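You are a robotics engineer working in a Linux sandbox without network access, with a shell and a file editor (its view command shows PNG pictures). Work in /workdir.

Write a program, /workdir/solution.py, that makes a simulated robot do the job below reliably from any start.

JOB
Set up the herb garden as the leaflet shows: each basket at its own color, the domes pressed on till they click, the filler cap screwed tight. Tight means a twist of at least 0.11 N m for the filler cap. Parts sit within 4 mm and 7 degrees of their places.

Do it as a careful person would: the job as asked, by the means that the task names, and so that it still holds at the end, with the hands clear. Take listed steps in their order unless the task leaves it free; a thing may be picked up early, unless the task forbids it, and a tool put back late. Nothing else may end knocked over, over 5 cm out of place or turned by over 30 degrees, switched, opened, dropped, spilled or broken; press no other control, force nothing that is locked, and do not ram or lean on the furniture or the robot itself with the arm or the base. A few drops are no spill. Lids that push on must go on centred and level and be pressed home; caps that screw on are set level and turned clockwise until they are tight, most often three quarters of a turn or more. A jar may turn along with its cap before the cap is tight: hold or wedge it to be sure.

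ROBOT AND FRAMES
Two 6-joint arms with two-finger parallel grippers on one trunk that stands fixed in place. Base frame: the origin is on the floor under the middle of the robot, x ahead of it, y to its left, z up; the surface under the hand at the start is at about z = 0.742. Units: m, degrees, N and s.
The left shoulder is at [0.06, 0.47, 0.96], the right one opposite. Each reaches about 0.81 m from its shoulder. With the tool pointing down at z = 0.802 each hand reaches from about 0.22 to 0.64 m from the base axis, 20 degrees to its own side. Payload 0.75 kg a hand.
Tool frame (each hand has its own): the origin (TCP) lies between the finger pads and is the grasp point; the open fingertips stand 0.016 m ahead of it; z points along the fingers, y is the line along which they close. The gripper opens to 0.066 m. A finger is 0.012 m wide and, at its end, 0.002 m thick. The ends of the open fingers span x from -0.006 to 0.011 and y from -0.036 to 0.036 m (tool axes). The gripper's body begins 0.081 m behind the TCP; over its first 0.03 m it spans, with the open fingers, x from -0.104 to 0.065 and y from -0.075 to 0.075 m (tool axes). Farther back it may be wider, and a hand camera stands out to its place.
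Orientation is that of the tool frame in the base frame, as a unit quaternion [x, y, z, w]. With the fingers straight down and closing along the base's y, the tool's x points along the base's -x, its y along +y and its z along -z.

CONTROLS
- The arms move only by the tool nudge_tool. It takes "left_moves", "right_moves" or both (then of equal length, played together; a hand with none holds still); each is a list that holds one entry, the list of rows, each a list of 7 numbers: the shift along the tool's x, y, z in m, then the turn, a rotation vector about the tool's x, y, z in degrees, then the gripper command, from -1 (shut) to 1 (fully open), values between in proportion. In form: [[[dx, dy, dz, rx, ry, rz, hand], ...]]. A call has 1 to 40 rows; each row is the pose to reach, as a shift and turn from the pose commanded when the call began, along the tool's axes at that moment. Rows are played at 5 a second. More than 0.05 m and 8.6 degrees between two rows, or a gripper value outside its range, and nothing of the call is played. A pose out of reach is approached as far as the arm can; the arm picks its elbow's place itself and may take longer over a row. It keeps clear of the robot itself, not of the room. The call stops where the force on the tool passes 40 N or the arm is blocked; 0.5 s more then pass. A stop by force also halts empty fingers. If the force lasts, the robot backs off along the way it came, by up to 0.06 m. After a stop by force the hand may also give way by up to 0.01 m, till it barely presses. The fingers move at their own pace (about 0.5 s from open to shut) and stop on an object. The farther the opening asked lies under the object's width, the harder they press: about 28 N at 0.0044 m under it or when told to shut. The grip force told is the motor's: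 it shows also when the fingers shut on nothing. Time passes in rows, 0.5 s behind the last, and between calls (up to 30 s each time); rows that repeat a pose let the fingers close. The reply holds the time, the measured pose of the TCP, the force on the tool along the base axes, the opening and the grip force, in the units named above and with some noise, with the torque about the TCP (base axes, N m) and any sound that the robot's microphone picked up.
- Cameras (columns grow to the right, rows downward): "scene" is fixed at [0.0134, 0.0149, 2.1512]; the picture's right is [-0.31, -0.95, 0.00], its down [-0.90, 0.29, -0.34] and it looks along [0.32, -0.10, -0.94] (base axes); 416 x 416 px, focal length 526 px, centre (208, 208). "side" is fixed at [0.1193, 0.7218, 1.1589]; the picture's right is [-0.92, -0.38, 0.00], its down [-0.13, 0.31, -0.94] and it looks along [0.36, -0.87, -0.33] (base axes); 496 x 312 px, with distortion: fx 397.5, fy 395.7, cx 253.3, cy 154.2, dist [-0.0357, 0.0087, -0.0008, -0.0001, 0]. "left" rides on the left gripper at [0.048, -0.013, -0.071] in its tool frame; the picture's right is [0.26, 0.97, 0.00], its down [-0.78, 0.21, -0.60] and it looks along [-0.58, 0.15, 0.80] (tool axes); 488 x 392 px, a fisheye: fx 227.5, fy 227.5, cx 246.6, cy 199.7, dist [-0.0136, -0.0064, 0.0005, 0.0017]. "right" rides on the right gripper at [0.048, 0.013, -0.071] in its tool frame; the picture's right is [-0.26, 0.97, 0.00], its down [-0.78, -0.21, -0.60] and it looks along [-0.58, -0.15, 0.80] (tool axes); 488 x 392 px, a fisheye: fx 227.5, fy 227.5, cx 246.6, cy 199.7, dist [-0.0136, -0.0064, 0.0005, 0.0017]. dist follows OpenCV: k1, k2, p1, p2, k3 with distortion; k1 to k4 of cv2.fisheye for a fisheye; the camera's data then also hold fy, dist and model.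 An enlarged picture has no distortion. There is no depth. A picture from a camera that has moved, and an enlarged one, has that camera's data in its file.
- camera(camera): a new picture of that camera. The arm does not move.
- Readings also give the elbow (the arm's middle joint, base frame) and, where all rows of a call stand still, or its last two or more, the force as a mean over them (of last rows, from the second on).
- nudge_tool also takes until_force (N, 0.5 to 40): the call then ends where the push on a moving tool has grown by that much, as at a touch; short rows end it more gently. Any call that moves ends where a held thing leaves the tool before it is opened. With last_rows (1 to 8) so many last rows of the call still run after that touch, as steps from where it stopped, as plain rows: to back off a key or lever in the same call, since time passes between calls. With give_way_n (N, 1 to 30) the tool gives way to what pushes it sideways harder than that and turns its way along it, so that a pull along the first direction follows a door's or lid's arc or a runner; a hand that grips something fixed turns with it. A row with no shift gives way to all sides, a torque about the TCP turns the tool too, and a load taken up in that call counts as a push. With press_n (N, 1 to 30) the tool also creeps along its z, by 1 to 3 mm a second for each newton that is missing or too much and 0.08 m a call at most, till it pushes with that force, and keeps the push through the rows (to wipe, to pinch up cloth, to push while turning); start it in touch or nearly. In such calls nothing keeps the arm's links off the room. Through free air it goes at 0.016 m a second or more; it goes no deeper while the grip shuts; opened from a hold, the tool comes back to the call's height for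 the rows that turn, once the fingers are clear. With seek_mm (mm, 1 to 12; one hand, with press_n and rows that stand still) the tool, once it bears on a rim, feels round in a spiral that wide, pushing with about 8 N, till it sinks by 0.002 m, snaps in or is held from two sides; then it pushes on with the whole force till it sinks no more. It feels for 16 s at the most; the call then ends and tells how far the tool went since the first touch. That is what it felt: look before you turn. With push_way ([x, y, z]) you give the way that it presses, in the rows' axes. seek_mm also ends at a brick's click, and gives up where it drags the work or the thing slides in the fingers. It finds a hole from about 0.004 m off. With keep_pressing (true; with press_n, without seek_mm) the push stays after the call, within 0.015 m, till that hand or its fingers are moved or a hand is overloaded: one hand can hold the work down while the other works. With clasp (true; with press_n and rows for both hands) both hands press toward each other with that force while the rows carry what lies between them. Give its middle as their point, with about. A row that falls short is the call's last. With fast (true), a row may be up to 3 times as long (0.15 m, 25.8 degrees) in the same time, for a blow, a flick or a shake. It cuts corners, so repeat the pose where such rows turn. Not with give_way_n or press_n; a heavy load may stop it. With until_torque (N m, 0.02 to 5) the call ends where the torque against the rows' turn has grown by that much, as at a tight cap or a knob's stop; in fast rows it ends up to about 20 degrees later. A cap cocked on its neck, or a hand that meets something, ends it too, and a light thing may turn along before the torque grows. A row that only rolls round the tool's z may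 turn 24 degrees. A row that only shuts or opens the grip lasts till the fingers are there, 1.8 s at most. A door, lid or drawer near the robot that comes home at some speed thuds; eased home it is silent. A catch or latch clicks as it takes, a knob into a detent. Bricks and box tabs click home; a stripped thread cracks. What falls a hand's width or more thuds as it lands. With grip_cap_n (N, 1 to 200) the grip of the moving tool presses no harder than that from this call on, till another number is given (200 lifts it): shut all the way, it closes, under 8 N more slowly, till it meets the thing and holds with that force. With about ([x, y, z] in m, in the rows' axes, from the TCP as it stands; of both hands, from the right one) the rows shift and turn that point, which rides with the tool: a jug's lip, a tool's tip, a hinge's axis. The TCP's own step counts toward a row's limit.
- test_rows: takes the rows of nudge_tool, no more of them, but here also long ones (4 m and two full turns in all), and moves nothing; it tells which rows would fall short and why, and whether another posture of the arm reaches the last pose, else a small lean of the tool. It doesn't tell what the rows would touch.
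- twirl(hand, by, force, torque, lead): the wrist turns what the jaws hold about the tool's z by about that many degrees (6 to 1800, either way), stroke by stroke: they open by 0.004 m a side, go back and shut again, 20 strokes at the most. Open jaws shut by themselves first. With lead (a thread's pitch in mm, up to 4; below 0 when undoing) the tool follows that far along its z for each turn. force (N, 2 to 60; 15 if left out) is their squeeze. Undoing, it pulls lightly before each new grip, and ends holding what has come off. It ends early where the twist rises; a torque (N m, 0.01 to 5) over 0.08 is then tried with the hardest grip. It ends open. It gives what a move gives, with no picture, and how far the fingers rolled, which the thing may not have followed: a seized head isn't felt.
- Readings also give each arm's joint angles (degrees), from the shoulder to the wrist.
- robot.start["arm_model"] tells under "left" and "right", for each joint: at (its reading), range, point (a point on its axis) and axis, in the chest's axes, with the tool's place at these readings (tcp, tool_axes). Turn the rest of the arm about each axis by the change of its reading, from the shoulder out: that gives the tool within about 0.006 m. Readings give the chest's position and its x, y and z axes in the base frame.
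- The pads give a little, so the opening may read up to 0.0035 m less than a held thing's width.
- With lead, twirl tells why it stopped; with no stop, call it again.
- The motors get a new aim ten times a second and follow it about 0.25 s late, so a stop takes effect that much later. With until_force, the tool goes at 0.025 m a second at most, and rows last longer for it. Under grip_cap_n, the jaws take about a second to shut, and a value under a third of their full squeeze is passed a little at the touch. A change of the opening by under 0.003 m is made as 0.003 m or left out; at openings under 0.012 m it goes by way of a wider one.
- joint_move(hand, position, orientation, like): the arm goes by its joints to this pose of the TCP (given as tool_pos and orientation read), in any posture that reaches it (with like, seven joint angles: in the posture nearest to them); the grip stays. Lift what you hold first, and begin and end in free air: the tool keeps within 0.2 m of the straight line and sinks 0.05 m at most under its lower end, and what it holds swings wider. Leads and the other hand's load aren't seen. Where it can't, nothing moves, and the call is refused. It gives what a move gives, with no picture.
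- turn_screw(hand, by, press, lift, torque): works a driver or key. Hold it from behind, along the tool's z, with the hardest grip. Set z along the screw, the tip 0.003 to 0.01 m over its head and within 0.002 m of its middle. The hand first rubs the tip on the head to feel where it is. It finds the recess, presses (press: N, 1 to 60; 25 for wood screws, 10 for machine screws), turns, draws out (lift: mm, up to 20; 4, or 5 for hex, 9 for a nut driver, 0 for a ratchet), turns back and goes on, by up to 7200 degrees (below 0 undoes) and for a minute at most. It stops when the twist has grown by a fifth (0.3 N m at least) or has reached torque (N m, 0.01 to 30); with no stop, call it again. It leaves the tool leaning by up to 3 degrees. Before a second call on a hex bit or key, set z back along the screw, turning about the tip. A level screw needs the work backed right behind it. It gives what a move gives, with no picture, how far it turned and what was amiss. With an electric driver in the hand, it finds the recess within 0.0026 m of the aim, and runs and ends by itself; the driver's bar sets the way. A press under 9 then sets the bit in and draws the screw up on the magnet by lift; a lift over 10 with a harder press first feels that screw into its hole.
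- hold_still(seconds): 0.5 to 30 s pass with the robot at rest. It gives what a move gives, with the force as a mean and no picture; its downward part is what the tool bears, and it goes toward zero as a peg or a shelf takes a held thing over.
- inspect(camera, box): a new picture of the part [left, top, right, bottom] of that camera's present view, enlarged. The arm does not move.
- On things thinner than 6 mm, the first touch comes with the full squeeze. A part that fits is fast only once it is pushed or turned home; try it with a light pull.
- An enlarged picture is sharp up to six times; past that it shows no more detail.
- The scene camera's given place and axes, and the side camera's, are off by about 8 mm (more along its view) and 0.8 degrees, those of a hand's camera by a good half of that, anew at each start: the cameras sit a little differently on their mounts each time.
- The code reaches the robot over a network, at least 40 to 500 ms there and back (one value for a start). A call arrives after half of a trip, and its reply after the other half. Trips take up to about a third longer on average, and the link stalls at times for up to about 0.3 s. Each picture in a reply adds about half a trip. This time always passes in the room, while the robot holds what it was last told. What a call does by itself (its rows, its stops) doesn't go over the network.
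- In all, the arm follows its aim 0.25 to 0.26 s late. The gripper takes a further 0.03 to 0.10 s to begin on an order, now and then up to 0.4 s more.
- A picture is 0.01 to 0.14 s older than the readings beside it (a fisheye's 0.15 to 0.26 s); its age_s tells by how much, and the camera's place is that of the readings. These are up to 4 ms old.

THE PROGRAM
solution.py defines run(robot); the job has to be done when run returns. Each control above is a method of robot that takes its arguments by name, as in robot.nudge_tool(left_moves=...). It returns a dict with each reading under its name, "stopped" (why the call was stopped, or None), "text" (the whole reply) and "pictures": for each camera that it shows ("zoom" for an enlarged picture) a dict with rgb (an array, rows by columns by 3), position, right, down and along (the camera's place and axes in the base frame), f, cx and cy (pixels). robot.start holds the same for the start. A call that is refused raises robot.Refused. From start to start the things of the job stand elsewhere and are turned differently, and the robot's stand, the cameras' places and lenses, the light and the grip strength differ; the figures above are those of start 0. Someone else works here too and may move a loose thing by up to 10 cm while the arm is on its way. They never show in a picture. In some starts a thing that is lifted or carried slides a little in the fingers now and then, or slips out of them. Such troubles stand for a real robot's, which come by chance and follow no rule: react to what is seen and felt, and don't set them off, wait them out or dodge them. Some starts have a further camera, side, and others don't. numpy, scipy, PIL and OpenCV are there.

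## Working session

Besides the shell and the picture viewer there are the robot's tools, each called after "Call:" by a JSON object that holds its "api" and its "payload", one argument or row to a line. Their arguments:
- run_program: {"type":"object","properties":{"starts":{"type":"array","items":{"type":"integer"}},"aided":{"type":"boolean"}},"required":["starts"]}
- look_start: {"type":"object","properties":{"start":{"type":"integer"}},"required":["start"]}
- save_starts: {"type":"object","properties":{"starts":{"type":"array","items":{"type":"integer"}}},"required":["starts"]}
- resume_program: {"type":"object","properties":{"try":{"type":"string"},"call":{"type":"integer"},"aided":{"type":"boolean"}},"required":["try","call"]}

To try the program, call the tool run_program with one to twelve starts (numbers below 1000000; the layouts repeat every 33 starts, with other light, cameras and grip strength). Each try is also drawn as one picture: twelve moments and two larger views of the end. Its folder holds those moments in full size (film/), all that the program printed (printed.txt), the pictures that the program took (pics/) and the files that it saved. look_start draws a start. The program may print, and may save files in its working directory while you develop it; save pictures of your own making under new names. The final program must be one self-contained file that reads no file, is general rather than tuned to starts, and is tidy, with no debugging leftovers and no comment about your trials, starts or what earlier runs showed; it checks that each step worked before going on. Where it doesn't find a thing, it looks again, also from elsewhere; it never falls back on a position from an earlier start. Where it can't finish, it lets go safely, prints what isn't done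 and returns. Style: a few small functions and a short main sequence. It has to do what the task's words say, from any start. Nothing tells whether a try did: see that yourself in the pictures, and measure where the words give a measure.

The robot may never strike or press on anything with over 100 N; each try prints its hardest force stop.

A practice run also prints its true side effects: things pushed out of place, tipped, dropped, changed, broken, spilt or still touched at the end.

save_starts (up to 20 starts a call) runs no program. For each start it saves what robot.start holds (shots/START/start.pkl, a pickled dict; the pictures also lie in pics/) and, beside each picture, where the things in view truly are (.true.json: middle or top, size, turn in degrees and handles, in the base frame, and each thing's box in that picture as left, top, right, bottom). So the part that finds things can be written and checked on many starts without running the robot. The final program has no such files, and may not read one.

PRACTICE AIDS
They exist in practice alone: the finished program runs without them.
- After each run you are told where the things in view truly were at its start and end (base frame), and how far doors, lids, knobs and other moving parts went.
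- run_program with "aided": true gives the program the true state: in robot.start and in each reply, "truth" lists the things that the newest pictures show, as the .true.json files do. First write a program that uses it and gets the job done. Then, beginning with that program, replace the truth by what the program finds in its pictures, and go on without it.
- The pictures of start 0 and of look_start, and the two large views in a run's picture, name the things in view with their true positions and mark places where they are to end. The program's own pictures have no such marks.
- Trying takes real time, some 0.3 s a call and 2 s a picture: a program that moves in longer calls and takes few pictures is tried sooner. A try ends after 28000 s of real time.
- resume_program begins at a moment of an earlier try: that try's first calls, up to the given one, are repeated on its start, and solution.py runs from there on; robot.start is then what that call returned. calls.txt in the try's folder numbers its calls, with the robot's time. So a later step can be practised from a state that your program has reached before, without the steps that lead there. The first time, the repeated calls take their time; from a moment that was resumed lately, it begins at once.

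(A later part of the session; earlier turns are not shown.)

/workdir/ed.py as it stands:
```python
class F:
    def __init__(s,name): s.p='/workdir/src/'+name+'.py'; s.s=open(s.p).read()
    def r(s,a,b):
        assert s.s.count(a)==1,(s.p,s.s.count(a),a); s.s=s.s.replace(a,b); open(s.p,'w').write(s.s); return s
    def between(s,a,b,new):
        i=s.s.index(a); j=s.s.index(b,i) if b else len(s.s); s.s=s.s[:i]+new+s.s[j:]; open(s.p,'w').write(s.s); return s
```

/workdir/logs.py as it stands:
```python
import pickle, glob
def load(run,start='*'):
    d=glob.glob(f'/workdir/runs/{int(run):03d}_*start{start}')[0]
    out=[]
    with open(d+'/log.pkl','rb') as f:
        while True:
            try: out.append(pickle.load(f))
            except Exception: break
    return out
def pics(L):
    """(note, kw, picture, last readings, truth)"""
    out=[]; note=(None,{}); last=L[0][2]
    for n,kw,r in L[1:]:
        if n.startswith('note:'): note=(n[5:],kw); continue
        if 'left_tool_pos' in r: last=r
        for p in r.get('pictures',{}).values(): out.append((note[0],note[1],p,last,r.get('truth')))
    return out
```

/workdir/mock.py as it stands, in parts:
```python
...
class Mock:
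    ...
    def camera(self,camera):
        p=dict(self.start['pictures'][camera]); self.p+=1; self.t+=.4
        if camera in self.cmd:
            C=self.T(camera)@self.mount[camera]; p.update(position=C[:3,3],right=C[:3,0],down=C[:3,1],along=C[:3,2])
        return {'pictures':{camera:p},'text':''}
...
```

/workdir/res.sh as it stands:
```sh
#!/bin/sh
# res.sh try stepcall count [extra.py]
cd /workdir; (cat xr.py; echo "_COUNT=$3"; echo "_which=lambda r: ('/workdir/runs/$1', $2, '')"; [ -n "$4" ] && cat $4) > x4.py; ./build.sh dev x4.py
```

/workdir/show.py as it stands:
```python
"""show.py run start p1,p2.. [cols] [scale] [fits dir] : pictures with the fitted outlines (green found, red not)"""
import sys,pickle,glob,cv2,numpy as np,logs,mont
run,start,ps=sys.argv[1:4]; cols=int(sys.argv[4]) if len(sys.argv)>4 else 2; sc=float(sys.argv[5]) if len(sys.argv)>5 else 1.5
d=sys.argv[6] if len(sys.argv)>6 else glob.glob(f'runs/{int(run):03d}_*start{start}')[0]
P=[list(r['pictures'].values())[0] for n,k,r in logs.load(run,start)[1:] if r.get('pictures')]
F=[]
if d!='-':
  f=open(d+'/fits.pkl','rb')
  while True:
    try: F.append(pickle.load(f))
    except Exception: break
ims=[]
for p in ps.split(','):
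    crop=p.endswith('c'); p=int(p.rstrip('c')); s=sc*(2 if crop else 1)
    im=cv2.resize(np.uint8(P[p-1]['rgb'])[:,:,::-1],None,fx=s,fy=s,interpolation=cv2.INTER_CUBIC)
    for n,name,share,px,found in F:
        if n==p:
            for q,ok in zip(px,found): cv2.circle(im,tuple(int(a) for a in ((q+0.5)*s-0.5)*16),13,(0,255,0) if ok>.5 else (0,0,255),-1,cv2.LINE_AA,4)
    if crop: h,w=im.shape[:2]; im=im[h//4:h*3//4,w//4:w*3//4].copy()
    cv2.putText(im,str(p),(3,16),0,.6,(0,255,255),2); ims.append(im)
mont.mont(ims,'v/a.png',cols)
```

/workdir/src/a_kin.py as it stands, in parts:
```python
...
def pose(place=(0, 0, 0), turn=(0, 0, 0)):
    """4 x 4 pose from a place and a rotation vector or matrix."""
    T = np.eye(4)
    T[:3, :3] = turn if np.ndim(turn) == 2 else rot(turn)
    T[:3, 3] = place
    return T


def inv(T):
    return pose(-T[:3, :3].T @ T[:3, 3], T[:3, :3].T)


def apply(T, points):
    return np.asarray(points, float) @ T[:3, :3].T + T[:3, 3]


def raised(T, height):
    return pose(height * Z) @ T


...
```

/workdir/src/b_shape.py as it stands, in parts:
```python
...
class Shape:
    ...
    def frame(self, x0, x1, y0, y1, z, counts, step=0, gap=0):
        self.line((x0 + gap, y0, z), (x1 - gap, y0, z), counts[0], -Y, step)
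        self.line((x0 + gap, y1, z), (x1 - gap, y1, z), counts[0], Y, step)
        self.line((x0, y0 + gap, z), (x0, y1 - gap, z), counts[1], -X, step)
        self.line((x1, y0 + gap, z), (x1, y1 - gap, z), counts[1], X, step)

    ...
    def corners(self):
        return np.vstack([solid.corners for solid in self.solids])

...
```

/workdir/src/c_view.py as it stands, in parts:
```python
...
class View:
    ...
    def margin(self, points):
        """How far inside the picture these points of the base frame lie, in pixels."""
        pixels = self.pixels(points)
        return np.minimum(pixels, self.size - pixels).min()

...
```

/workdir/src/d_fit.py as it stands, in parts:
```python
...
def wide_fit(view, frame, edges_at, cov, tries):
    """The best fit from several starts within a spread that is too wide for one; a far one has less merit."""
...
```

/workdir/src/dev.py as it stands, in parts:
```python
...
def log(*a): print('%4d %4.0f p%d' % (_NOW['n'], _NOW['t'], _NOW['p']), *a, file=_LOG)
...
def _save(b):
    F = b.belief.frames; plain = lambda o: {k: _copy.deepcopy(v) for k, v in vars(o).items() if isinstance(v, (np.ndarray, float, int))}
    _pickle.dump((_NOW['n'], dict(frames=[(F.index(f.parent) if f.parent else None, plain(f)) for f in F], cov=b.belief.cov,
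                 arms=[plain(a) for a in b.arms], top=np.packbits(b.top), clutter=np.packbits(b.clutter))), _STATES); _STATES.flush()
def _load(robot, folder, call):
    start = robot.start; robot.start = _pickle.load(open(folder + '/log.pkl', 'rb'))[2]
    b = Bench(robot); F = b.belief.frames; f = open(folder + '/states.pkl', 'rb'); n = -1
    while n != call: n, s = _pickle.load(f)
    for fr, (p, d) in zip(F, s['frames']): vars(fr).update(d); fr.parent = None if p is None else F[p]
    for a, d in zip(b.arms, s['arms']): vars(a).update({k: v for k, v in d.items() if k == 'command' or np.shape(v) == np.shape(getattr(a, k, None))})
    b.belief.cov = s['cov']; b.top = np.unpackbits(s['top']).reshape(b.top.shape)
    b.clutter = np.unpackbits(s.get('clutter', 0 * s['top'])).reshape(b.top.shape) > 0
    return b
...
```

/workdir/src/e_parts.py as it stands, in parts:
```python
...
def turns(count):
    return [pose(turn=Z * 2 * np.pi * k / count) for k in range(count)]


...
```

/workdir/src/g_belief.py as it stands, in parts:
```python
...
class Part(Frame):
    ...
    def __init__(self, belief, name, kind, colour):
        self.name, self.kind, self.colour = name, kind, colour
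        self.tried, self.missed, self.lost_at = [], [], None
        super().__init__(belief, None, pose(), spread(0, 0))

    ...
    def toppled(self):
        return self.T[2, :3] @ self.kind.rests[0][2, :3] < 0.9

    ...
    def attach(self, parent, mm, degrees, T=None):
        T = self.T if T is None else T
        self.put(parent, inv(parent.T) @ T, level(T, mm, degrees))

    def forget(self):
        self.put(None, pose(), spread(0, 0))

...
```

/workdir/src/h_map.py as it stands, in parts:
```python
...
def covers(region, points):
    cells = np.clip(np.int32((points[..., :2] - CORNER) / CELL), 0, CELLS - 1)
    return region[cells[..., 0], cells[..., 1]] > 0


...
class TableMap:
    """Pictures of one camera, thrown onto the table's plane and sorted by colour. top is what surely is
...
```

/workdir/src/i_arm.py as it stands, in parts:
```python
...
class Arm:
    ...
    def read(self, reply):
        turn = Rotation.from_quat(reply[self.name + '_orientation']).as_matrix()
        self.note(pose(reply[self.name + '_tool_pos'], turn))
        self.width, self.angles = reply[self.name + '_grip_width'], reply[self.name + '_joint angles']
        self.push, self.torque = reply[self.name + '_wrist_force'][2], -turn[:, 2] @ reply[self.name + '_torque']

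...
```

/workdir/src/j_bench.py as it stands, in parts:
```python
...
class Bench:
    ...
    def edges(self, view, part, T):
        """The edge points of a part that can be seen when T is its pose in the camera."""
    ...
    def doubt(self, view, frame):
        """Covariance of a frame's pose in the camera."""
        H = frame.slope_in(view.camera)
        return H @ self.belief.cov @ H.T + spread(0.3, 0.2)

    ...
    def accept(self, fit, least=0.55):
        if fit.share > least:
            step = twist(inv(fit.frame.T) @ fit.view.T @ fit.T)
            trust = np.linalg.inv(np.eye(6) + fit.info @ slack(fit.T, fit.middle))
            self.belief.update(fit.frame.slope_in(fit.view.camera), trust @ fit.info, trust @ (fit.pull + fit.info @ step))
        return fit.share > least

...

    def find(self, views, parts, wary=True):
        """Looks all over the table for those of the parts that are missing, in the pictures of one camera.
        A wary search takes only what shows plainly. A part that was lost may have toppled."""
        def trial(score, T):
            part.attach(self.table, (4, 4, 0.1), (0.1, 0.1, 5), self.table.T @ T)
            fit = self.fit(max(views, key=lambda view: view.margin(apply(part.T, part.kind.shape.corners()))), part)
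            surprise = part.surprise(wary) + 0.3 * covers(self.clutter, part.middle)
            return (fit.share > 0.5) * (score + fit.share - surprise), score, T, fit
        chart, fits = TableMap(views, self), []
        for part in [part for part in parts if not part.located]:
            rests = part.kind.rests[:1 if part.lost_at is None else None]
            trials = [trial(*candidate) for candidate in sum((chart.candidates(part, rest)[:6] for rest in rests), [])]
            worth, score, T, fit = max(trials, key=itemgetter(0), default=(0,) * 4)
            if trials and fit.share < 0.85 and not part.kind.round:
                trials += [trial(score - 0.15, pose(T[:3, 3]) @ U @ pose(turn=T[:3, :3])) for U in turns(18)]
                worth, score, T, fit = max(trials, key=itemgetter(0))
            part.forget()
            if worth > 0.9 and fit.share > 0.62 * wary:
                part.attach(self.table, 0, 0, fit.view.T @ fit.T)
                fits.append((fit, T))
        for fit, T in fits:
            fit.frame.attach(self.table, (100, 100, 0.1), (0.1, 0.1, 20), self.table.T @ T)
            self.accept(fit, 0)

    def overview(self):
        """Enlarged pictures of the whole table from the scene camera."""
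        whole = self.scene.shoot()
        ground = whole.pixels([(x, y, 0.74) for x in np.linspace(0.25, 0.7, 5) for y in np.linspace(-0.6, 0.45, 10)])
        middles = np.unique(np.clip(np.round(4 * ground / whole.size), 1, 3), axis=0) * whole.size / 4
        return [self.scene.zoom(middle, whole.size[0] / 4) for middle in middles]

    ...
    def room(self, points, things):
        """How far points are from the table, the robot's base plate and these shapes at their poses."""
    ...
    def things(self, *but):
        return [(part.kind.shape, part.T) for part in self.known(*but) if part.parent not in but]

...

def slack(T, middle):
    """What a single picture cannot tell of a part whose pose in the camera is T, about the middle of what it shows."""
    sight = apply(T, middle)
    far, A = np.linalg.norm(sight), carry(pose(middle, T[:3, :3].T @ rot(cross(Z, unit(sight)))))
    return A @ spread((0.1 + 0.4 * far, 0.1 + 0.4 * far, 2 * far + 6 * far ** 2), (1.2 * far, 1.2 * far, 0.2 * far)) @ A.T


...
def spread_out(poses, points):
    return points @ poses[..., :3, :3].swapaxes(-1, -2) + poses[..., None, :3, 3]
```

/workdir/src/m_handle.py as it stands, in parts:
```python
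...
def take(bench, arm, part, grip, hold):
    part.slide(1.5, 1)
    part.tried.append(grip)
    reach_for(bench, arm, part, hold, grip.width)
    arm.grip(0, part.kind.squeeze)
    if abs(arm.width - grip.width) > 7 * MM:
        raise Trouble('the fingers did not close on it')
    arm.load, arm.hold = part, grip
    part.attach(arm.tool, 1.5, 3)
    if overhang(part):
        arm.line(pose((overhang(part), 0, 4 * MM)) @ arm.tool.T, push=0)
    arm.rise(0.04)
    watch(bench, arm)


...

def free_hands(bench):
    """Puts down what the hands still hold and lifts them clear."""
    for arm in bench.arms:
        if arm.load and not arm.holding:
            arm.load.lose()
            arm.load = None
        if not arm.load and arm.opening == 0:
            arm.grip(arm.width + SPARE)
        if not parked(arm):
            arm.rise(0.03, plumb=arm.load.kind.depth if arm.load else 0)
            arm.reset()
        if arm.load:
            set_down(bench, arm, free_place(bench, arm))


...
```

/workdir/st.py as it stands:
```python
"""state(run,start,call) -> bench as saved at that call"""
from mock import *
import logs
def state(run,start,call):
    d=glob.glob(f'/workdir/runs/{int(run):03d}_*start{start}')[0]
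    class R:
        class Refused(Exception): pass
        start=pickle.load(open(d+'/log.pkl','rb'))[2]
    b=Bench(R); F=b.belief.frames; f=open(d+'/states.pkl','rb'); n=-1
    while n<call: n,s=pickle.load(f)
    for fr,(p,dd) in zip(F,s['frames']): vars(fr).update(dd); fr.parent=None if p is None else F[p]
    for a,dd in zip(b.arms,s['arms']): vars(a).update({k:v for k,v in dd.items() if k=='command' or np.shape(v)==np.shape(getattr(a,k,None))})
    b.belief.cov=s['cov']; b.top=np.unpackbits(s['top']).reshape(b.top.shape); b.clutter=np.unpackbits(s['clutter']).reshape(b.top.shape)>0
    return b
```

```bash
cd /workdir && cat xr.py; cat src/h_map.py src/d_fit.py
```

```text
import glob as _glob
def _which(robot):
    for d in sorted(_glob.glob('/workdir/runs/*_start*'))[::-1]:
        try: calls = open(d + '/calls.txt').readlines(); lines = [l for l in open(d + '/dev.txt') if ' STEP ' in l]
        except Exception: continue
        if not _glob.glob(d + '/found.pkl'): continue
        for l in lines:
            w = l.split()
            if abs(float(calls[int(w[0]) - 1].split()[1]) - robot.start['t']) < 0.051:
                s = _pickle.load(open(d + '/log.pkl', 'rb'))[2]
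                if np.allclose(s['chest position'], robot.start.get('chest position', s['chest position']), atol=2e-3): return d, int(w[0]), w[4]
def _run(robot):
    d, call, name = _which(robot); print(d, call, name); bench = _load(robot, d, call); count = _COUNT
    try:
        for part, seat in steps(bench):
            if part.parent is not seat.holder or (part is bench.deck and count < _COUNT):
                attempt(install, bench, part, seat); count -= 1
                if not count: break
    except Trouble as t: print('Stopped', t)
    withdraw(bench)
def left_to_right(parts):
    return sorted(parts, key=lambda part: (not isinstance(part.parent, Part), -part.T[1, 3]))


# ---------------------------------------------------------------- finding things by colour

# Red and blue against green, and brightness, as logarithms against the table's colour: means, then spreads.
COLOURS = {'table': (0, 0, -0.05, 0.025, 0.022, 0.35), 'white': (0.09, 0.085, 0.1, 0.028, 0.028, 0.35),
           'grey': (0.075, 0.12, -0.15, 0.045, 0.045, 0.28), 'clear': (-0.018, 0.068, 0.1, 0.025, 0.024, 0.25),
           'dark': (-0.04, 0.16, -1.2, 0.11, 0.1, 0.35), 'brown': (0.41, -0.3, -1.2, 0.12, 0.2, 0.4),
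           'green': (-1.2, -0.65, -0.6, 0.4, 0.22, 0.5), 'yellow': (0.28, -1.4, -0.2, 0.08, 0.4, 0.5),
           'blue': (-1.0, 0.45, -0.5, 0.35, 0.15, 0.5), 'purple': (0.87, 1.15, -1.5, 0.3, 0.35, 0.7),
           'orange': (0.76, -1.15, -0.6, 0.14, 0.35, 0.5), 'shade': (-0.07, -0.03, -0.8, 0.08, 0.06, 0.25)}
CELL, CORNER, CELLS = 2 * MM, np.array([0.1, -0.85]), np.array([500, 800])
BASE_PLATE = Shape(box(-200, 180, -620, 620, 773, 835), *(cone(102, 835, 102, 910, at=(60, y)) for y in (-470, 470)))
PARKED_ARM = Shape(*gripper_shape(66).solids, box(-50, 340, -45, 45, -245, -130))


def colours_of(rgb, table):
    """For each colour's name, the pixels that may have that colour."""
    light = np.log(rgb + 8) - np.log(table + 8)
    values = np.stack([light[..., 0] - light[..., 1], light[..., 2] - light[..., 1], light[..., 1]], -1)
    costs = np.array([(((values - c[:3]) / c[3:]) ** 2).sum(-1) for c in np.float32(list(COLOURS.values()))])
    return {name: (cost < costs.min(0) + 3) & (cost <= costs[0]) & (cost < 14) for name, cost in zip(COLOURS, costs)}


def covers(region, points):
    cells = np.clip(np.int32((points[..., :2] - CORNER) / CELL), 0, CELLS - 1)
    return region[cells[..., 0], cells[..., 1]] > 0


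def hull(region):
    """The convex outline round the large pieces of a region, filled."""
    region = cv2.morphologyEx(np.uint8(region), cv2.MORPH_OPEN, np.ones((7, 7)))
    pieces = cv2.findContours(region, cv2.RETR_EXTERNAL, cv2.CHAIN_APPROX_SIMPLE)[0]
    pieces = [piece for piece in pieces if cv2.contourArea(piece) >= 0.15 * max(map(cv2.contourArea, pieces))]
    return cv2.fillConvexPoly(0 * region, cv2.convexHull(np.vstack(pieces)), 1) if pieces else region


class TableMap:
    """Pictures of one camera, thrown onto the table's plane and sorted by colour. top is what surely is
    the table's top; ground takes in its shaded borders too."""

    def __init__(self, views, bench):
        self.bench, table, camera = bench, bench.table, views[0].camera
        self.eye = apply(inv(table.T), views[0].T[:3, 3])
        flat = CORNER + CELL * np.indices(CELLS).transpose(1, 2, 0)
        points = apply(table.T, np.dstack([flat, 0 * flat[..., 0]]))
        rgb, self.seen = np.zeros(points.shape, np.float32), np.zeros(CELLS, bool)
        for view in views:
            pixels = view.pixels(points)
            shown = view.shows(pixels, 1)
            rgb[shown], self.seen = view.sample(pixels)[shown], self.seen | shown
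        if camera.parent:
            local = apply(inv(camera.parent.T), points[self.seen])
            self.seen[self.seen] = ~camera.fingers.hides(local, camera.local[:3, 3], 1.5 * MM)
        self.seen &= ~self.shadows([(BASE_PLATE, pose())] + [(PARKED_ARM, arm.home) for arm in bench.arms if not camera.parent])
        rgb = cv2.GaussianBlur(rgb, (0, 0), 0.8)
        middle = self.seen & (np.abs(flat - (0.47, 0)) < (0.2, 0.45)).all(2) & ~self.shadows(bench.things())
        middle = middle if middle.sum() > 500 else self.seen
        top = middle & (rgb[..., 1] >= np.percentile(rgb[middle, 1], 30))
        for _ in range(2):
            self.colours = colours_of(rgb, np.median(rgb[top] / rgb[top, 1:2], 0) * np.median(rgb[top, 1]))
            top = self.colours['table'] & middle
        self.bare = self.seen & (self.colours['table'] | self.colours['shade'])
        self.top = hull(self.seen & self.colours['table'])
        self.ground = hull(self.top | self.bare & cv2.dilate(self.top, np.ones((51, 51))))

    def cells(self, points):
        """Where points above the table appear in the map."""
        scale = self.eye[2] / np.maximum(self.eye[2] - points[..., 2:], 0.02)
        return (self.eye[:2] + scale * (points[..., :2] - self.eye[:2]) - CORNER) / CELL

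    def shadow(self, shape, T, low=(0, 0), size=CELLS):
        mask = np.zeros(size, np.uint8)
        for solid in shape.solids:
            corners = (self.cells(apply(T, solid.corners)) - low)[:, ::-1]
            cv2.fillConvexPoly(mask, cv2.convexHull(np.int32(8 * corners)), 1, shift=3)
        return mask > 0

    def shadows(self, things):
        return np.any([self.shadow(shape, inv(self.bench.table.T) @ T) for shape, T in things], 0)

    def match(self, shape, T, marks, reach):
        """How well the part's shadow fits the marks near the pose T, and the pose where it fits best."""
        cells = self.cells(apply(T, shape.corners()))
        low, size = np.int32(cells.min(0)) - 4, np.int32(np.ptp(cells, axis=0)) + 10
        inside = np.float32(self.shadow(shape, T, low, size))
        ring = cv2.dilate(inside, np.ones((7, 7))) - inside
        window = cv2.warpAffine(marks, np.float32([[1, 0, reach - low[1]], [0, 1, reach - low[0]]]),
                                tuple(size[::-1] + 2 * reach))
        scores = (cv2.matchTemplate(window, inside / inside.sum(), cv2.TM_CCORR)
                  - cv2.matchTemplate(np.maximum(window, 0), ring / ring.sum(), cv2.TM_CCORR))
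        step = np.array(np.unravel_index(scores.argmax(), scores.shape)) - reach
        return scores.max(), pose(np.r_[step * CELL, 0]) @ T

    def candidates(self, part, rest):
        """Scores and poses on the table at which the part may be if it rests this way, the best first."""
        free = (self.seen & ~self.shadows(self.bench.things())) * cv2.dilate(self.ground, np.ones((15, 15)))
        free, own = cv2.erode(free, np.ones((3, 3))), self.colours[part.colour]
        marks = np.float32(free * np.select([own, self.bare], [1, -0.2 if part.colour == 'clear' else -0.7], -0.2))
        blobs = cv2.morphologyEx(free * own, cv2.MORPH_CLOSE, np.ones((3, 3)))
        _, _, stats, middles = cv2.connectedComponentsWithStats(cv2.morphologyEx(blobs, cv2.MORPH_OPEN, np.ones((3, 3))))
        shape, found = part.kind.shape, []
        area = self.shadow(shape, pose((0.45, 0, 0)) @ part.kind.rests[0]).sum()
        for stat, middle in zip(stats[1:], middles[1:]):
            if 0.25 * area < stat[4] < 10 * area:
                reach = int(max(stat[2:4]) / 3 + 4)
                tries = [self.match(shape, self.centred(shape, T, middle[::-1]), marks, reach)
                         for T in part.kind.headings(rest, 48)]
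                for i, (score, T) in enumerate(tries):
                    if score >= max(0.15, tries[i - 1][0], tries[(i + 1) % len(tries)][0]):
                        found.append(self.match(shape, T, marks, reach))
        return sorted([(score, T) for score, T in found if self.likely(part.kind, T)], key=lambda pair: -pair[0])

    def likely(self, kind, T):
        """All things stand on the table; the leaflet faces its reader, and the parts lie within reach."""
        middle = apply(T, kind.middle)
        near = any(np.linalg.norm(middle[:2] - arm.foot[:2, 3]) < 0.8 for arm in self.bench.arms)
        return covers(self.ground, middle) and (T[0, 1] > 0.5 if kind is LEAFLET else near)

    def centred(self, shape, T, cell):
        for _ in range(4):
            cells = self.cells(apply(T, shape.corners()))
            T = pose(np.r_[0.9 * CELL * (cell - (cells.max(0) + cells.min(0)) / 2), 0]) @ T
        return T


# ---------------------------------------------------------------- fitting outlines

def twist(T):
    return np.r_[T[:3, 3], rotvec(T)]


def moved(T, step):
    """The pose T after a small shift and turn along its own axes."""
    return T @ pose(step[:3], step[3:])


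def carry(T):
    """Takes a small shift and turn in T's axes into those of the frame that T is given in."""
    A = np.zeros((6, 6))
    A[:3, :3] = A[3:, 3:] = T[:3, :3]
    A[:3, 3:] = np.cross(T[:3, 3], T[:3, :3].T).T
    return A


def spread(mm, degrees):
    """Covariance of a pose from its standard deviations."""
    return np.diag(np.r_[np.broadcast_to(mm, 3) * MM, np.broadcast_to(degrees, 3) * DEG] ** 2)


def slopes(view, points, normals, T):
    """How far each edge point moves along its normal, in pixels, for each small change of T."""
    local = apply(T, points)
    shifts = view.project(local[:, None] + 1e-5 * T[:3, :3].T) - view.project(local)[:, None]
    linear = (shifts * normals[:, None]).sum(2) / 1e-5
    return np.hstack([linear, np.cross(points, linear)])


def search(view, edges, T, cov):
    """The pose within the spread cov around T at which most edge points lie on a colour step."""
    edges = edges[::len(edges) // 150 + 1]
    pixels, normals = view.outline(edges, T)
    root = np.linalg.cholesky(cov + 1e-14 * np.eye(6))
    J = slopes(view, edges[:, :3], normals, T) @ root
    reach = int(np.clip(3.5 * np.linalg.norm(J, axis=1).max() + 3, 4, 70))
    offsets, strengths = view.steps(pixels, normals, edges[:, 9], reach)
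    marks = np.sqrt(np.clip((strengths - 0.5) / 4, 0, 1)).astype(np.float32)
    _, sizes, axes = np.linalg.svd(J / np.sqrt(len(J)), full_matrices=False)
    rows, rng = np.arange(len(edges)), np.random.default_rng(0)
    best, width, count = np.zeros((1, 6)), np.inf, 3000
    for blur in np.maximum(sizes[0] / np.array([5, 8, 14, 25, 50]), 0.7):
        soft = np.minimum(cv2.GaussianBlur(marks, (0, 1), 2 * blur) * 5 * blur, 1)
        soft = soft - 0.5 * np.minimum(cv2.GaussianBlur(marks, (0, 1), 8 * blur) * 5 * blur, 1)
        noise = rng.standard_normal((count, len(sizes))) * np.minimum(width / (sizes + 1e-9), 1.2 if count > 1500 else 0.4)
        tries = np.vstack([best, best[rng.integers(len(best), size=count)] + noise @ axes])
        columns = np.clip((2 * tries @ J.T + marks.shape[1] / 2).astype(int), 0, marks.shape[1] - 1)
        scores = soft[rows, columns].mean(1) - 0.004 * (tries ** 2).sum(1)
        best, width, count = tries[np.argsort(-scores)[:30]], blur, 1000
    return moved(T, root @ best[0])


def stretches(pixels, normals):
    """How much of the outline each edge point stands for; edges that fall together count once."""
    gaps = pixels - pixels[:, None]
    in_line = (np.abs((gaps * normals[:, None]).sum(2)) < 1.5) & (np.abs(normals @ normals.T) > 0.9)
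    return 1 / (in_line * np.exp(-(gaps ** 2).sum(2) / 128)).sum(1)


class Fit:
    """Pose T of a part in a camera, found from a guess with the spread cov.

    share is the part of its outline that was found; edges that are faint or lost in glare are hardly missed. merit
    ranks fits of one part in one picture. info is the inverse covariance that the picture alone gives, pull the step
    from T to the picture's own best pose, times info.
    """

    def __init__(self, view, frame, edges_at, guess, cov):
        self.view, self.frame, self.T = view, frame, guess
        self.share, self.merit, self.count, self.middle = 0.0, -np.inf, 0, np.zeros(3)
        edges = edges_at(guess)
        if len(edges) < 8:
            return
        T, prior = search(view, edges, guess, cov), np.linalg.inv(cov + 1e-14 * np.eye(6))
        for reach in (3, 2, 1.2):
            edges = edges_at(T)
            if len(edges) < 8:
                return
            pixels, normals = view.outline(edges, T)
            J = slopes(view, edges[:, :3], normals, T)
            grain = np.hypot(0.45, 0.2 * MM * np.linalg.norm(J[:, :3], axis=1))
            offsets, strengths = view.steps(pixels, normals, edges[:, 9], 3 * reach * grain.max())
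            rows, step = np.arange(len(edges)), np.zeros(6)
            for _ in range(3):
                gaps = (offsets - (J @ step)[:, None]) / grain[:, None]
                pick = (np.minimum(strengths, 7) * np.exp(-0.25 * (gaps / reach) ** 2)).argmax(1)
                gap, clear = gaps[rows, pick], np.clip(strengths[rows, pick] - 0.5, 0, 1)
                weights = clear / (1 + (gap / reach) ** 2) ** 2 / grain ** 2 * min(0.5, 40 / len(edges))
                info, pull = J.T @ (J * weights[:, None]), J.T @ (weights * offsets[rows, pick])
                step = np.linalg.solve(info + prior, pull + prior @ twist(inv(T) @ guess))
            T = moved(T, step)
        self.T, self.info, self.pull, self.count = T, info, pull - info @ step, len(edges)
        self.pixels, self.middle, self.found = pixels, edges[:, :3].mean(0), clear * (np.abs(gap) < 2)
        faint, glaring = np.abs(edges[:, 9]) > 1, view.sample(pixels).min(1) > 240
        lengths = stretches(pixels, normals) * np.maximum(self.found, np.select([faint, glaring], [0.01, 0.2], 1))
        hits = np.sqrt(np.clip((strengths[rows, pick] - 0.5) / 4, 1e-6, 1)) * np.exp(-(gap / 1.7) ** 2)
        self.share, self.merit = self.found @ lengths / lengths.sum(), np.log(hits @ lengths / np.sqrt(lengths.sum()) + 1e-9)


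def wide_fit(view, frame, edges_at, cov, tries):
    """The best fit from several starts within a spread that is too wide for one; a far one has less merit."""
    def worth(fit):
        off = twist(inv(guess) @ fit.T)
        return fit.merit - 0.05 * np.sqrt(off @ np.linalg.solve(cov, off))
    guess = inv(view.T) @ frame.T
    edges = edges_at(guess)
    fits = [Fit(view, frame, lambda T: edges[::len(edges) // 300 + 1], moved(guess, step * (k > 0)), cov)
            for k, step in enumerate(np.random.default_rng(0).multivariate_normal(np.zeros(6), cov * tries / 40, tries))]
    fit = Fit(view, frame, edges_at, max(fits, key=worth).T, cov / 16)
    fit.merit = worth(fit)
    return fit
```

Call:
{"api": "save_starts", "payload": {
  "starts": [143,129,131,140,149]
}}

```text
shots/143: start.pkl, pics/000_scene.true.json, pics/000_right.true.json, pics/000_left.true.json, pics/000_side.true.json
shots/129: start.pkl, pics/000_scene.true.json, pics/000_right.true.json, pics/000_left.true.json, pics/000_side.true.json
shots/131: start.pkl, pics/000_scene.true.json, pics/000_right.true.json, pics/000_left.true.json, pics/000_side.true.json
shots/140: start.pkl, pics/000_scene.true.json, pics/000_right.true.json, pics/000_left.true.json, pics/000_side.true.json
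shots/149: start.pkl, pics/000_scene.true.json, pics/000_right.true.json, pics/000_left.true.json, pics/000_side.true.json
```

```bash
cd /workdir && python3 - <<'E'
from ed import F
F('dev').r("""robot.start = _pickle.load(open(folder + '/log.pkl', 'rb'))[2]""","""robot.start = _first(folder)""")
F('dev').r("""def _load(robot""","""def _first(folder):
    try: return _pickle.load(open(folder + '/log.pkl', 'rb'))[2]
    except OSError: return _pickle.load(open('/workdir/shots/%s/start.pkl' % folder.split('start')[1], 'rb'))
def _load(robot""")
s=open('st.py').read().replace("start=pickle.load(open(d+'/log.pkl','rb'))[2]","start=pickle.load(open(d+'/log.pkl','rb'))[2] if os.path.exists(d+'/log.pkl') else pickle.load(open('/workdir/shots/%s/start.pkl'%d.split('start')[1],'rb'))")
open('st.py','w').write(s)
E
cat > x6.py <<'E'
_sweep = sweep
def sweep(bench, parts):
    _save(bench); log('SWEEP'); 
    try: _sweep(bench, parts)
    except Trouble: raise SystemExit
E
./res.sh 049_start143 74 1 x6.py; for s in 129 131 140 149 130; do echo == $s; grep -v " fit .*\(tank\|deck\|basket\|cap\)\|TEXT" runs/049_start$s/dev.txt | grep -B5 "TROUBLE" | cut -c1-150; done
```

```text
2199 solution.py
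== 129
 514  840 p194    fit left sponge 0.97 36 m 1.26 [-0.1  0.  -0.1  0.  -0.1 -0. ]
 514  840 p194    fit left dome 1.00 99 m 1.37 [-0.5 -0.1  0.  -0.   0.   0. ]
 514  840 p194    fit left sponge 0.96 36 m 1.14 [ 0.1  0.1 -0.   0.1 -0.1  0. ]
 514  840 p194    fit left sponge 0.96 36 m 1.22 [-0.1 -0.4 -0.1 -0.2  0.2 -0. ]
 514  840 p194    fit left dome 1.00 102 m 1.37 [-0.2 -0.4  0.  -0.3  0.3  0. ]
 514  840 p194 TROUBLE it did not click
--
 586  968 p217    fit left dome 0.93 102 m 1.36 [-0.3  0.   1.5 -0.8  0.1  0. ]
 586  968 p217 PLAN dome [0.32 0.03] right tilt 10 width 0.038 stop None
 587  976 p217    travel left [0.21 0.58 1.08] miss [-0.7  -2.65  0.69] q [ 36. -35. 117.   1.  95.   3.]
 588  982 p217    travel right [0.32 0.03 0.81] miss [-0.19  0.8  -0.34] q [62. 44. 70.  3. 57.  5.]
 589  982 p218    fit right dome 0.08 101 m -1.86 [ 0.8 -1.  -0.1  0.   0.   0. ]
 589  982 p218 TROUBLE it is not where it was
--
 677 1092 p263    fit left dome 0.93 47 m 1.16 [ 0.1  0.2  0.1 -0.   0.  -0. ]
 677 1092 p263    fit left sponge 1.00 9 m 0.37 [ 0.  -0.   0.1  0.   0.  -0. ]
 677 1092 p263    fit left dome 0.99 85 m 1.32 [ 0.2  0.  -0.1 -0.   0.1  0. ]
 677 1092 p263    fit left dome 0.93 78 m 1.08 [-0.1 -0.3 -1.  -1.2 -1.4  0. ]
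 677 1092 p263  LOWER 5 beside 0.9 above 11.0 [ 0.   0.7 11.  -3.  -3.5 -0.7] (0,)
 678 1095 p263 TROUBLE it has shifted too far in the fingers
== 131
 441  818 p164    fit left sponge 1.00 75 m 1.56 [ 0.4  0.1  0.1 -0.1  0.1 -0. ]
 442  820 p164    line left miss [-1.01  1.39 -6.16] [0.44 0.4  0.22] F [0.0, -1.2, 1.2] w 33.9 0
 443  820 p165    fit left sponge 1.00 75 m 1.58 [-0.1  0.  -0.  -0.   0.1 -0. ]
 444  822 p165    line left miss [ 0.92 -0.73  2.39] [-0.05 -0.01  0.19] F [5.6, -8.2, -4.5] w 33.9 0
 445  822 p166    fit left sponge 0.84 75 m 1.13 [ 1.8 -1.8  1.   0.2  0.1 -0.8]
 445  822 p166 TROUBLE it is not between the fingers
--
 661 1189 p255    fit left dome 0.93 99 m 1.36 [-0.4 -0.2 -0.1 -0.4  1.7  0. ]
 661 1189 p255    fit left dome 0.99 78 m 1.11 [ 0.1  0.1  0.1 -0.   0.1 -0. ]
 661 1189 p255    fit left sponge 0.99 36 m 1.29 [-0.  -0.1 -0.1 -0.  -0.  -0. ]
 661 1189 p255    fit left dome 1.00 10 m 0.58 [-0.1 -0.   0.  -0.   0.   0. ]
 661 1189 p255  LOWER 2 beside 1.8 above 7.8 [ 1.   1.1  7.8  1.3  1.3 -0.8] (8,)
 661 1189 p255 TROUBLE it has shifted too far in the fingers
== 140
  68  133 p32    fit right pump 0.94 42 m 1.37 [ 0.   0.4  0.2  0.8 -0.   0.2]
  68  133 p32  LOWER 0 beside 2.0 above 9.7 [ 1.7 -0.7  9.5  0.6 -0.7  0.3] (8,)
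  69  135 p32    line right miss [-7.4   3.39  0.43] [-0.54  0.6   0.91] F [-4.2, -2.9, 21.4] w 39.3 (12,)
  70  135 p33    fit right pump 0.90 33 m 1.06 [  0.4  -7.5   3.4 -16.7  -0.7   0.7]
  70  135 p33  LOWER -0 beside 1.8 above 3.9 [  1.8   0.5   3.8 -15.9  -0.4   0.4] (12,)
  70  135 p33 TROUBLE it does not go down
--
 316  546 p127    travel left [0.21 0.58 1.08] miss [-0.53 -0.21  1.54] q [ 35. -34. 116.   3.  96.  -5.]
 318  546 p129 LABELS ['green', 'yellow', 'blue', 'purple', 'orange']
 318  546 p129 STEP green basket
 318  546 p129 PLAN green basket [ 0.38 -0.07] right tilt 10 width 0.031 stop None
 319  552 p129    travel right [ 0.38 -0.07  0.85] miss [ 0.9   0.35 -0.57] q [51. 31. 86.  1. 51. -8.]
 320  552 p130 TROUBLE it is not where it was
== 149
 531  999 p202    fit left dome 0.80 103 m 0.77 [ 0.1  0.2  0.2  0.  -0.   0. ]
 532 1001 p202    line left miss [3.41 2.32 4.22] [-0.07 -0.33  0.34] F [12.3, -3.6, -4.2] w 48.1 0
 533 1001 p203    fit left dome 0.66 103 m 0.52 [-0.   0.1  0.3 -0.  -0.  -0. ]
 534 1003 p203    line left miss [-0.89  3.7  -5.54] [0.05 0.14 0.33] F [5.9, -2.3, -4.2] w 48.1 0
 535 1003 p204    fit left dome 0.80 103 m 0.73 [-0.2  0.1  0.  -0.  -0.1 -0. ]
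 535 1003 p204 TROUBLE it is not between the fingers
--
 549 1012 p215    fit scene dome 0.92 104 m 0.95 [-0.2  1.1  0.1  0.1  0.1  0. ]
 549 1012 p215 FOUND dome table [0.69 0.21 0.75] [-0. -0.  1.]
 549 1012 p215 PLAN dome [0.69 0.21] left tilt -30 width 0.038 stop [0.27 0.03]
 550 1028 p215    travel left [0.68 0.21 0.81] miss [ 0.39 -1.19 -1.65] q [ -19.   61.   42.  -17.   50. -148.]
 551 1028 p216    fit left dome 0.56 90 m 0.56 [-1.3 -0.6 -0.1 -0.   0.  -0. ]
 551 1028 p216 TROUBLE it is not where it was
--
 612 1140 p242 STEP dome
 612 1140 p242 PLAN dome [0.56 0.1 ] left tilt 20 width 0.038 stop [ 0.29 -0.1 ]
 613 1152 p242    travel right [ 0.21 -0.58  1.08] miss [ 0.33  1.51 -1.09] q [-35. -32. 116.  -0.  97.  -3.]
 614 1158 p242    travel left [0.56 0.1  0.82] miss [-2.14 -0.73 -0.45] q [-36.  49.  60.  -4.  50.   9.]
 615 1158 p243    fit left dome 0.57 102 m 0.16 [-1.7  1.2 -0.2  0.   0.  -0. ]
 615 1158 p243 TROUBLE it is not where it was
== 130
 444  722 p175    fit scene post 0.97 138 m 1.26 [-4.9 -0.  -2.8  0.   2.5  0. ]
 444  722 p175 FOUND post table [ 0.26 -0.59  0.75] [-0.  1.  0.]
 444  722 p175 PLAN post [ 0.26 -0.59] right tilt 0 width 0.022 stop [ 0.29 -0.13]
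 445  735 p175    travel right [ 0.28 -0.59  0.81] miss [ 0.26 -0.29  1.54] q [-28.   2. 143.  -1.  34. 153.]
 446  735 p176    fit right post 0.19 100 m -0.46 [ 2.2  0.  -0.5  0.   0.7  0. ]
 446  735 p176 TROUBLE it is not where it was
--
 578  935 p249 PLACED dome [ 0.8 -0.2  1.3  0.1  0.4 -0.1]
 578  935 p249 STEP dome
 578  935 p249 PLAN dome [0.58 0.01] right tilt 40 width 0.038 stop None
 579  939 p249    travel right [0.58 0.01 0.82] miss [-0.46 -0.9  -1.2 ] q [43. 60. 46.  2. 34. -1.]
 580  939 p250    fit right dome 0.14 102 m -1.12 [ 2.1  1.3  0.2  0.   0.  -0. ]
 580  939 p250 TROUBLE it is not where it was
```

Call:
{"api": "resume_program", "payload": {
  "try": "049_start143",
  "call": 74,
  "aided": true
}}

```text
start 143: the program ran to its end; ended at 405 s after 142 calls; force stops 0; side effects: none; picture: runs/051_start143/film.png
truly, at the start (base frame, m): herb garden tank middle [0.548, 0.122, 0.767], turned -79.0 degrees; garden pump middle [0.388, -0.085, 0.757], turned -74.0 degrees; herb garden deck middle [0.276, 0.302, 0.75], turned -86.0 degrees; green pod basket middle [0.387, -0.25, 0.759], turned -78.0 degrees; peat sponge middle [0.445, -0.097, 0.762], turned -144.0 degrees; yellow pod basket middle [0.299, 0.083, 0.759], turned -139.0 degrees; peat sponge middle [0.379, 0.066, 0.762], turned -106.0 degrees; blue pod basket middle [0.387, -0.16, 0.759], turned -96.0 degrees; peat sponge middle [0.525, -0.068, 0.762], turned 164.0 degrees; purple pod basket middle [0.311, -0.116, 0.759], turned -116.0 degrees; peat sponge middle [0.584, -0.079, 0.762], turned 146.0 degrees; orange pod basket middle [0.31, 0.016, 0.759], turned -76.0 degrees; peat sponge middle [0.33, -0.191, 0.762], turned 131.0 degrees; lamp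 post middle [0.383, -0.36, 0.742], turned -57.0 degrees; grow lamp middle [0.647, -0.284, 0.75], turned 162.0 degrees; filler cap middle [0.499, -0.154, 0.743], turned 95.0 degrees
truly, at the end (base frame, m): herb garden tank middle [0.548, 0.122, 0.767], turned -79.0 degrees; garden pump middle [0.547, 0.192, 0.763], turned 102.0 degrees; herb garden deck middle [0.384, 0.268, 0.77], turned -79.0 degrees; green pod basket middle [0.387, -0.25, 0.759], turned -78.0 degrees; peat sponge middle [0.445, -0.097, 0.762], turned -144.0 degrees; yellow pod basket middle [0.299, 0.083, 0.759], turned -139.0 degrees; peat sponge middle [0.379, 0.066, 0.762], turned -106.0 degrees; blue pod basket middle [0.387, -0.16, 0.759], turned -96.0 degrees; peat sponge middle [0.525, -0.068, 0.762], turned 164.0 degrees; purple pod basket middle [0.311, -0.116, 0.759], turned -116.0 degrees; peat sponge middle [0.584, -0.079, 0.762], turned 146.0 degrees; orange pod basket middle [0.31, 0.016, 0.759], turned -76.0 degrees; peat sponge middle [0.33, -0.191, 0.762], turned 131.0 degrees; lamp post middle [0.383, -0.36, 0.742], turned -57.0 degrees; grow lamp middle [0.647, -0.284, 0.75], turned 162.0 degrees; filler cap middle [0.499, -0.154, 0.743], turned 95.0 degrees
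/workdir/runs/049_start143 74 
deck: stopped in row 7 (left hand): the held thing left the tool; the commanded pose is now the measured one
```

```bash
cd /workdir && grep -v TEXT runs/051_start143/dev.txt | grep "deck\|SWEEP" | tail -n +6 | cut -c1-110 | head -50; cat > t.py <<'E'
import logs
L=logs.load(51,143)
for n,kw,r in L[::-1]:
    t=[t for t in r.get('truth',[]) if 'deck' in t['name'] or 'dome' in t['name']]
    if t: print(t); break
E
python3 t.py;  python3 shw.py 3 1.1 51:143:5r,14r,15r,18r,19r,20r
```

```text
  26  185 p15    fit left deck 0.19 229 m 0.42 [ 0.5 -2.2 -0.3 -1.6 -0.1  0.1]
  28  188 p16    fit left deck 0.27 202 m 0.64 [-2.3 -0.4 -4.5  4.   1.2  1. ]
  30  192 p17    fit left deck 0.30 254 m 1.01 [-0.8  0.9 -0.5 -1.2  2.5  2.3]
  30  192 p17 SWEEP
 142  405 p69 TROUBLE no camera shows the deck
[{'name': 'herb garden deck', 'centre': [0.384, 0.268, 0.77], 'size': [0.3, 0.11, 0.031], 'yaw': -79.0, 'tilt': 8, 'foot_top_z': [0.733, 0.808]}]
```

View /workdir/v/a.png

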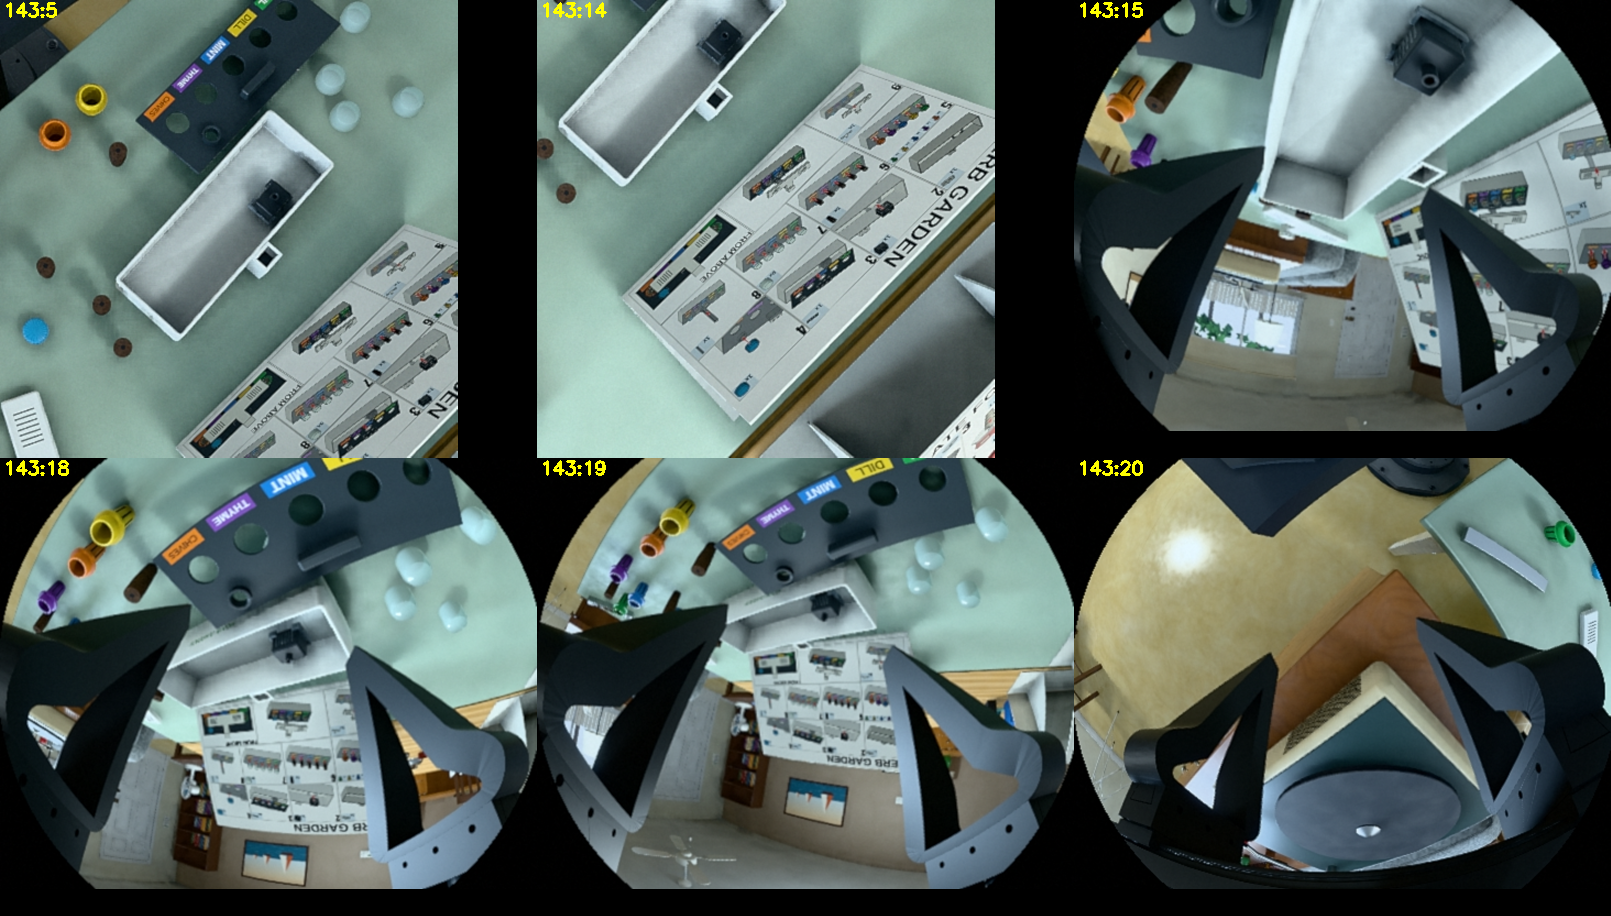

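```bash
cd /workdir && python3 - <<'E'
from ed import F
F('g_belief').r("""    missed the poses at which it was sought in vain.\"\"\"""","""    missed the poses at which it was sought in vain. landing is about where it came down after a fall.\"\"\"""")
F('g_belief').r("self.tried, self.missed, self.lost_at = [], [], None","self.tried, self.missed, self.lost_at, self.landing = [], [], None, None")
s=open('src/j_bench.py').read()
a=s.index("    def find(self"); b=s.index("    def overview")
s=s[:a]+'''    def trial(self, views, part, wary, score, T, aslant=0.1):
        """Tries a part at a pose on the table. Returns what that is worth, the fit and what was tried."""
        part.attach(self.table, (4, 4, 0.1), (0.1, 0.1, 5), self.table.T @ T)
        fit = self.fit(best_view(views, part), part)
        surprise = part.surprise(wary) + 0.3 * covers(self.clutter, part.middle)
        part.forget()
        return (fit.share > 0.5) * (score + fit.share - surprise), fit, score, T, aslant

    def perches(self, views, part):
        """The pose, if one shows, at which a fallen part lies aslant on other things."""
        if part.landing is None:
            return []
        part.attach(self.table, (25, 25, 15), (8, 8, 10), part.landing)
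        view = best_view(views, part)
        fit = wide_fit(view, part, lambda T: self.edges(view, part, T), self.doubt(view, part), 40)
        part.forget()
        return [(0.45, inv(self.table.T) @ view.T @ fit.T, 10)] if fit.share > 0.75 and fit.count > 40 else []

    def find(self, views, parts, wary=True):
        """Looks all over the table for those of the parts that are missing, in the pictures of one camera.
        A wary search takes only what shows plainly. A part that was lost may have toppled."""
        chart, found = TableMap(views, self), []
        for part in [part for part in parts if not part.located]:
            rests = part.kind.rests[:1 if part.lost_at is None else None]
            candidates = sum((chart.candidates(part, rest)[:6] for rest in rests), self.perches(views, part))
            trials = [self.trial(views, part, wary, *candidate) for candidate in candidates]
            worth, fit, score, T, aslant = max(trials, key=itemgetter(0), default=(0,) * 5)
            if trials and fit.share < 0.85 and not part.kind.round:
                trials += [self.trial(views, part, wary, score - 0.15, pose(T[:3, 3]) @ U @ pose(turn=T[:3, :3]), aslant)
                           for U in turns(18)]
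                worth, fit, score, T, aslant = max(trials, key=itemgetter(0))
            if worth > 0.9 and fit.share > 0.62 * wary:
                part.attach(self.table, 0, 0, fit.view.T @ fit.T)
                found.append((fit, T, aslant))
        for fit, T, aslant in found:
            fit.frame.attach(self.table, (100, 100, aslant), (aslant, aslant, 20), self.table.T @ T)
            self.accept(fit, 0)

'''+s[b:]
s=s.replace('''def slack(T, middle):''','''def best_view(views, part):
    return max(views, key=lambda view: view.margin(apply(part.T, part.kind.shape.corners())))


def slack(T, middle):''')
open('src/j_bench.py','w').write(s)
F('m_handle').r("    arm.load, arm.hold = part, grip\n","    arm.load, arm.hold, part.landing = part, grip, None\n")
F('m_handle').r('''def free_hands(bench):''','''def note_fall(bench, part):
    """Takes it that a part has fallen about straight down, till it met something."""
    poses = np.array([raised(part.T, -depth) for depth in np.arange(0, 0.4, 0.005)])
    part.landing = poses[np.argmax(bench.room(spread_out(poses, part.kind.shape.dots), bench.things(part)).min(1) < 0)]
    part.attach(bench.tank, 0, 0, part.landing)


def free_hands(bench):''')
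E
sed -n '/^def free_hands/,/^def too_far/p' src/m_handle.py | head -5; sed -n '/^class Shape/,/def line/p' src/b_shape.py; grep -n "dots" src/b_shape.py
```

```text
def free_hands(bench):
    """Puts down what the hands still hold and lifts them clear."""
    for arm in bench.arms:
        if arm.load and not arm.holding:
            arm.load.lose()
class Shape:
    """A part's bodies and the edges that it shows in a picture; sizes are given in mm.

    Each edge point has a tangent and an outward direction. Its step tells whether the picture
    gets darker (-1) or brighter (+1) outward, or 0 where that depends on the background; it is doubled
    for an edge that shows only in some lights.
    """

    def __init__(self, *solids):
        self.solids, self.sides, self.shoulders = list(solids), [], []
        self.edges = np.zeros((0, 10))

    def add(self, points, tangents, outward, step):
        columns = [np.broadcast_to(c, (len(points), 3)) for c in (points * MM, tangents, outward)]
        self.edges = np.vstack([self.edges, np.column_stack(columns + [np.full(len(points), step)])])

    def line(self, a, b, count, outward=Z, step=0):
97:    def dots(self):
99:        dots = []
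106:                    dots += list(np.linspace(a, b, int(np.linalg.norm(a - b) / 0.006) + 2))
107:        return np.unique(np.round(dots, 4), axis=0)
```

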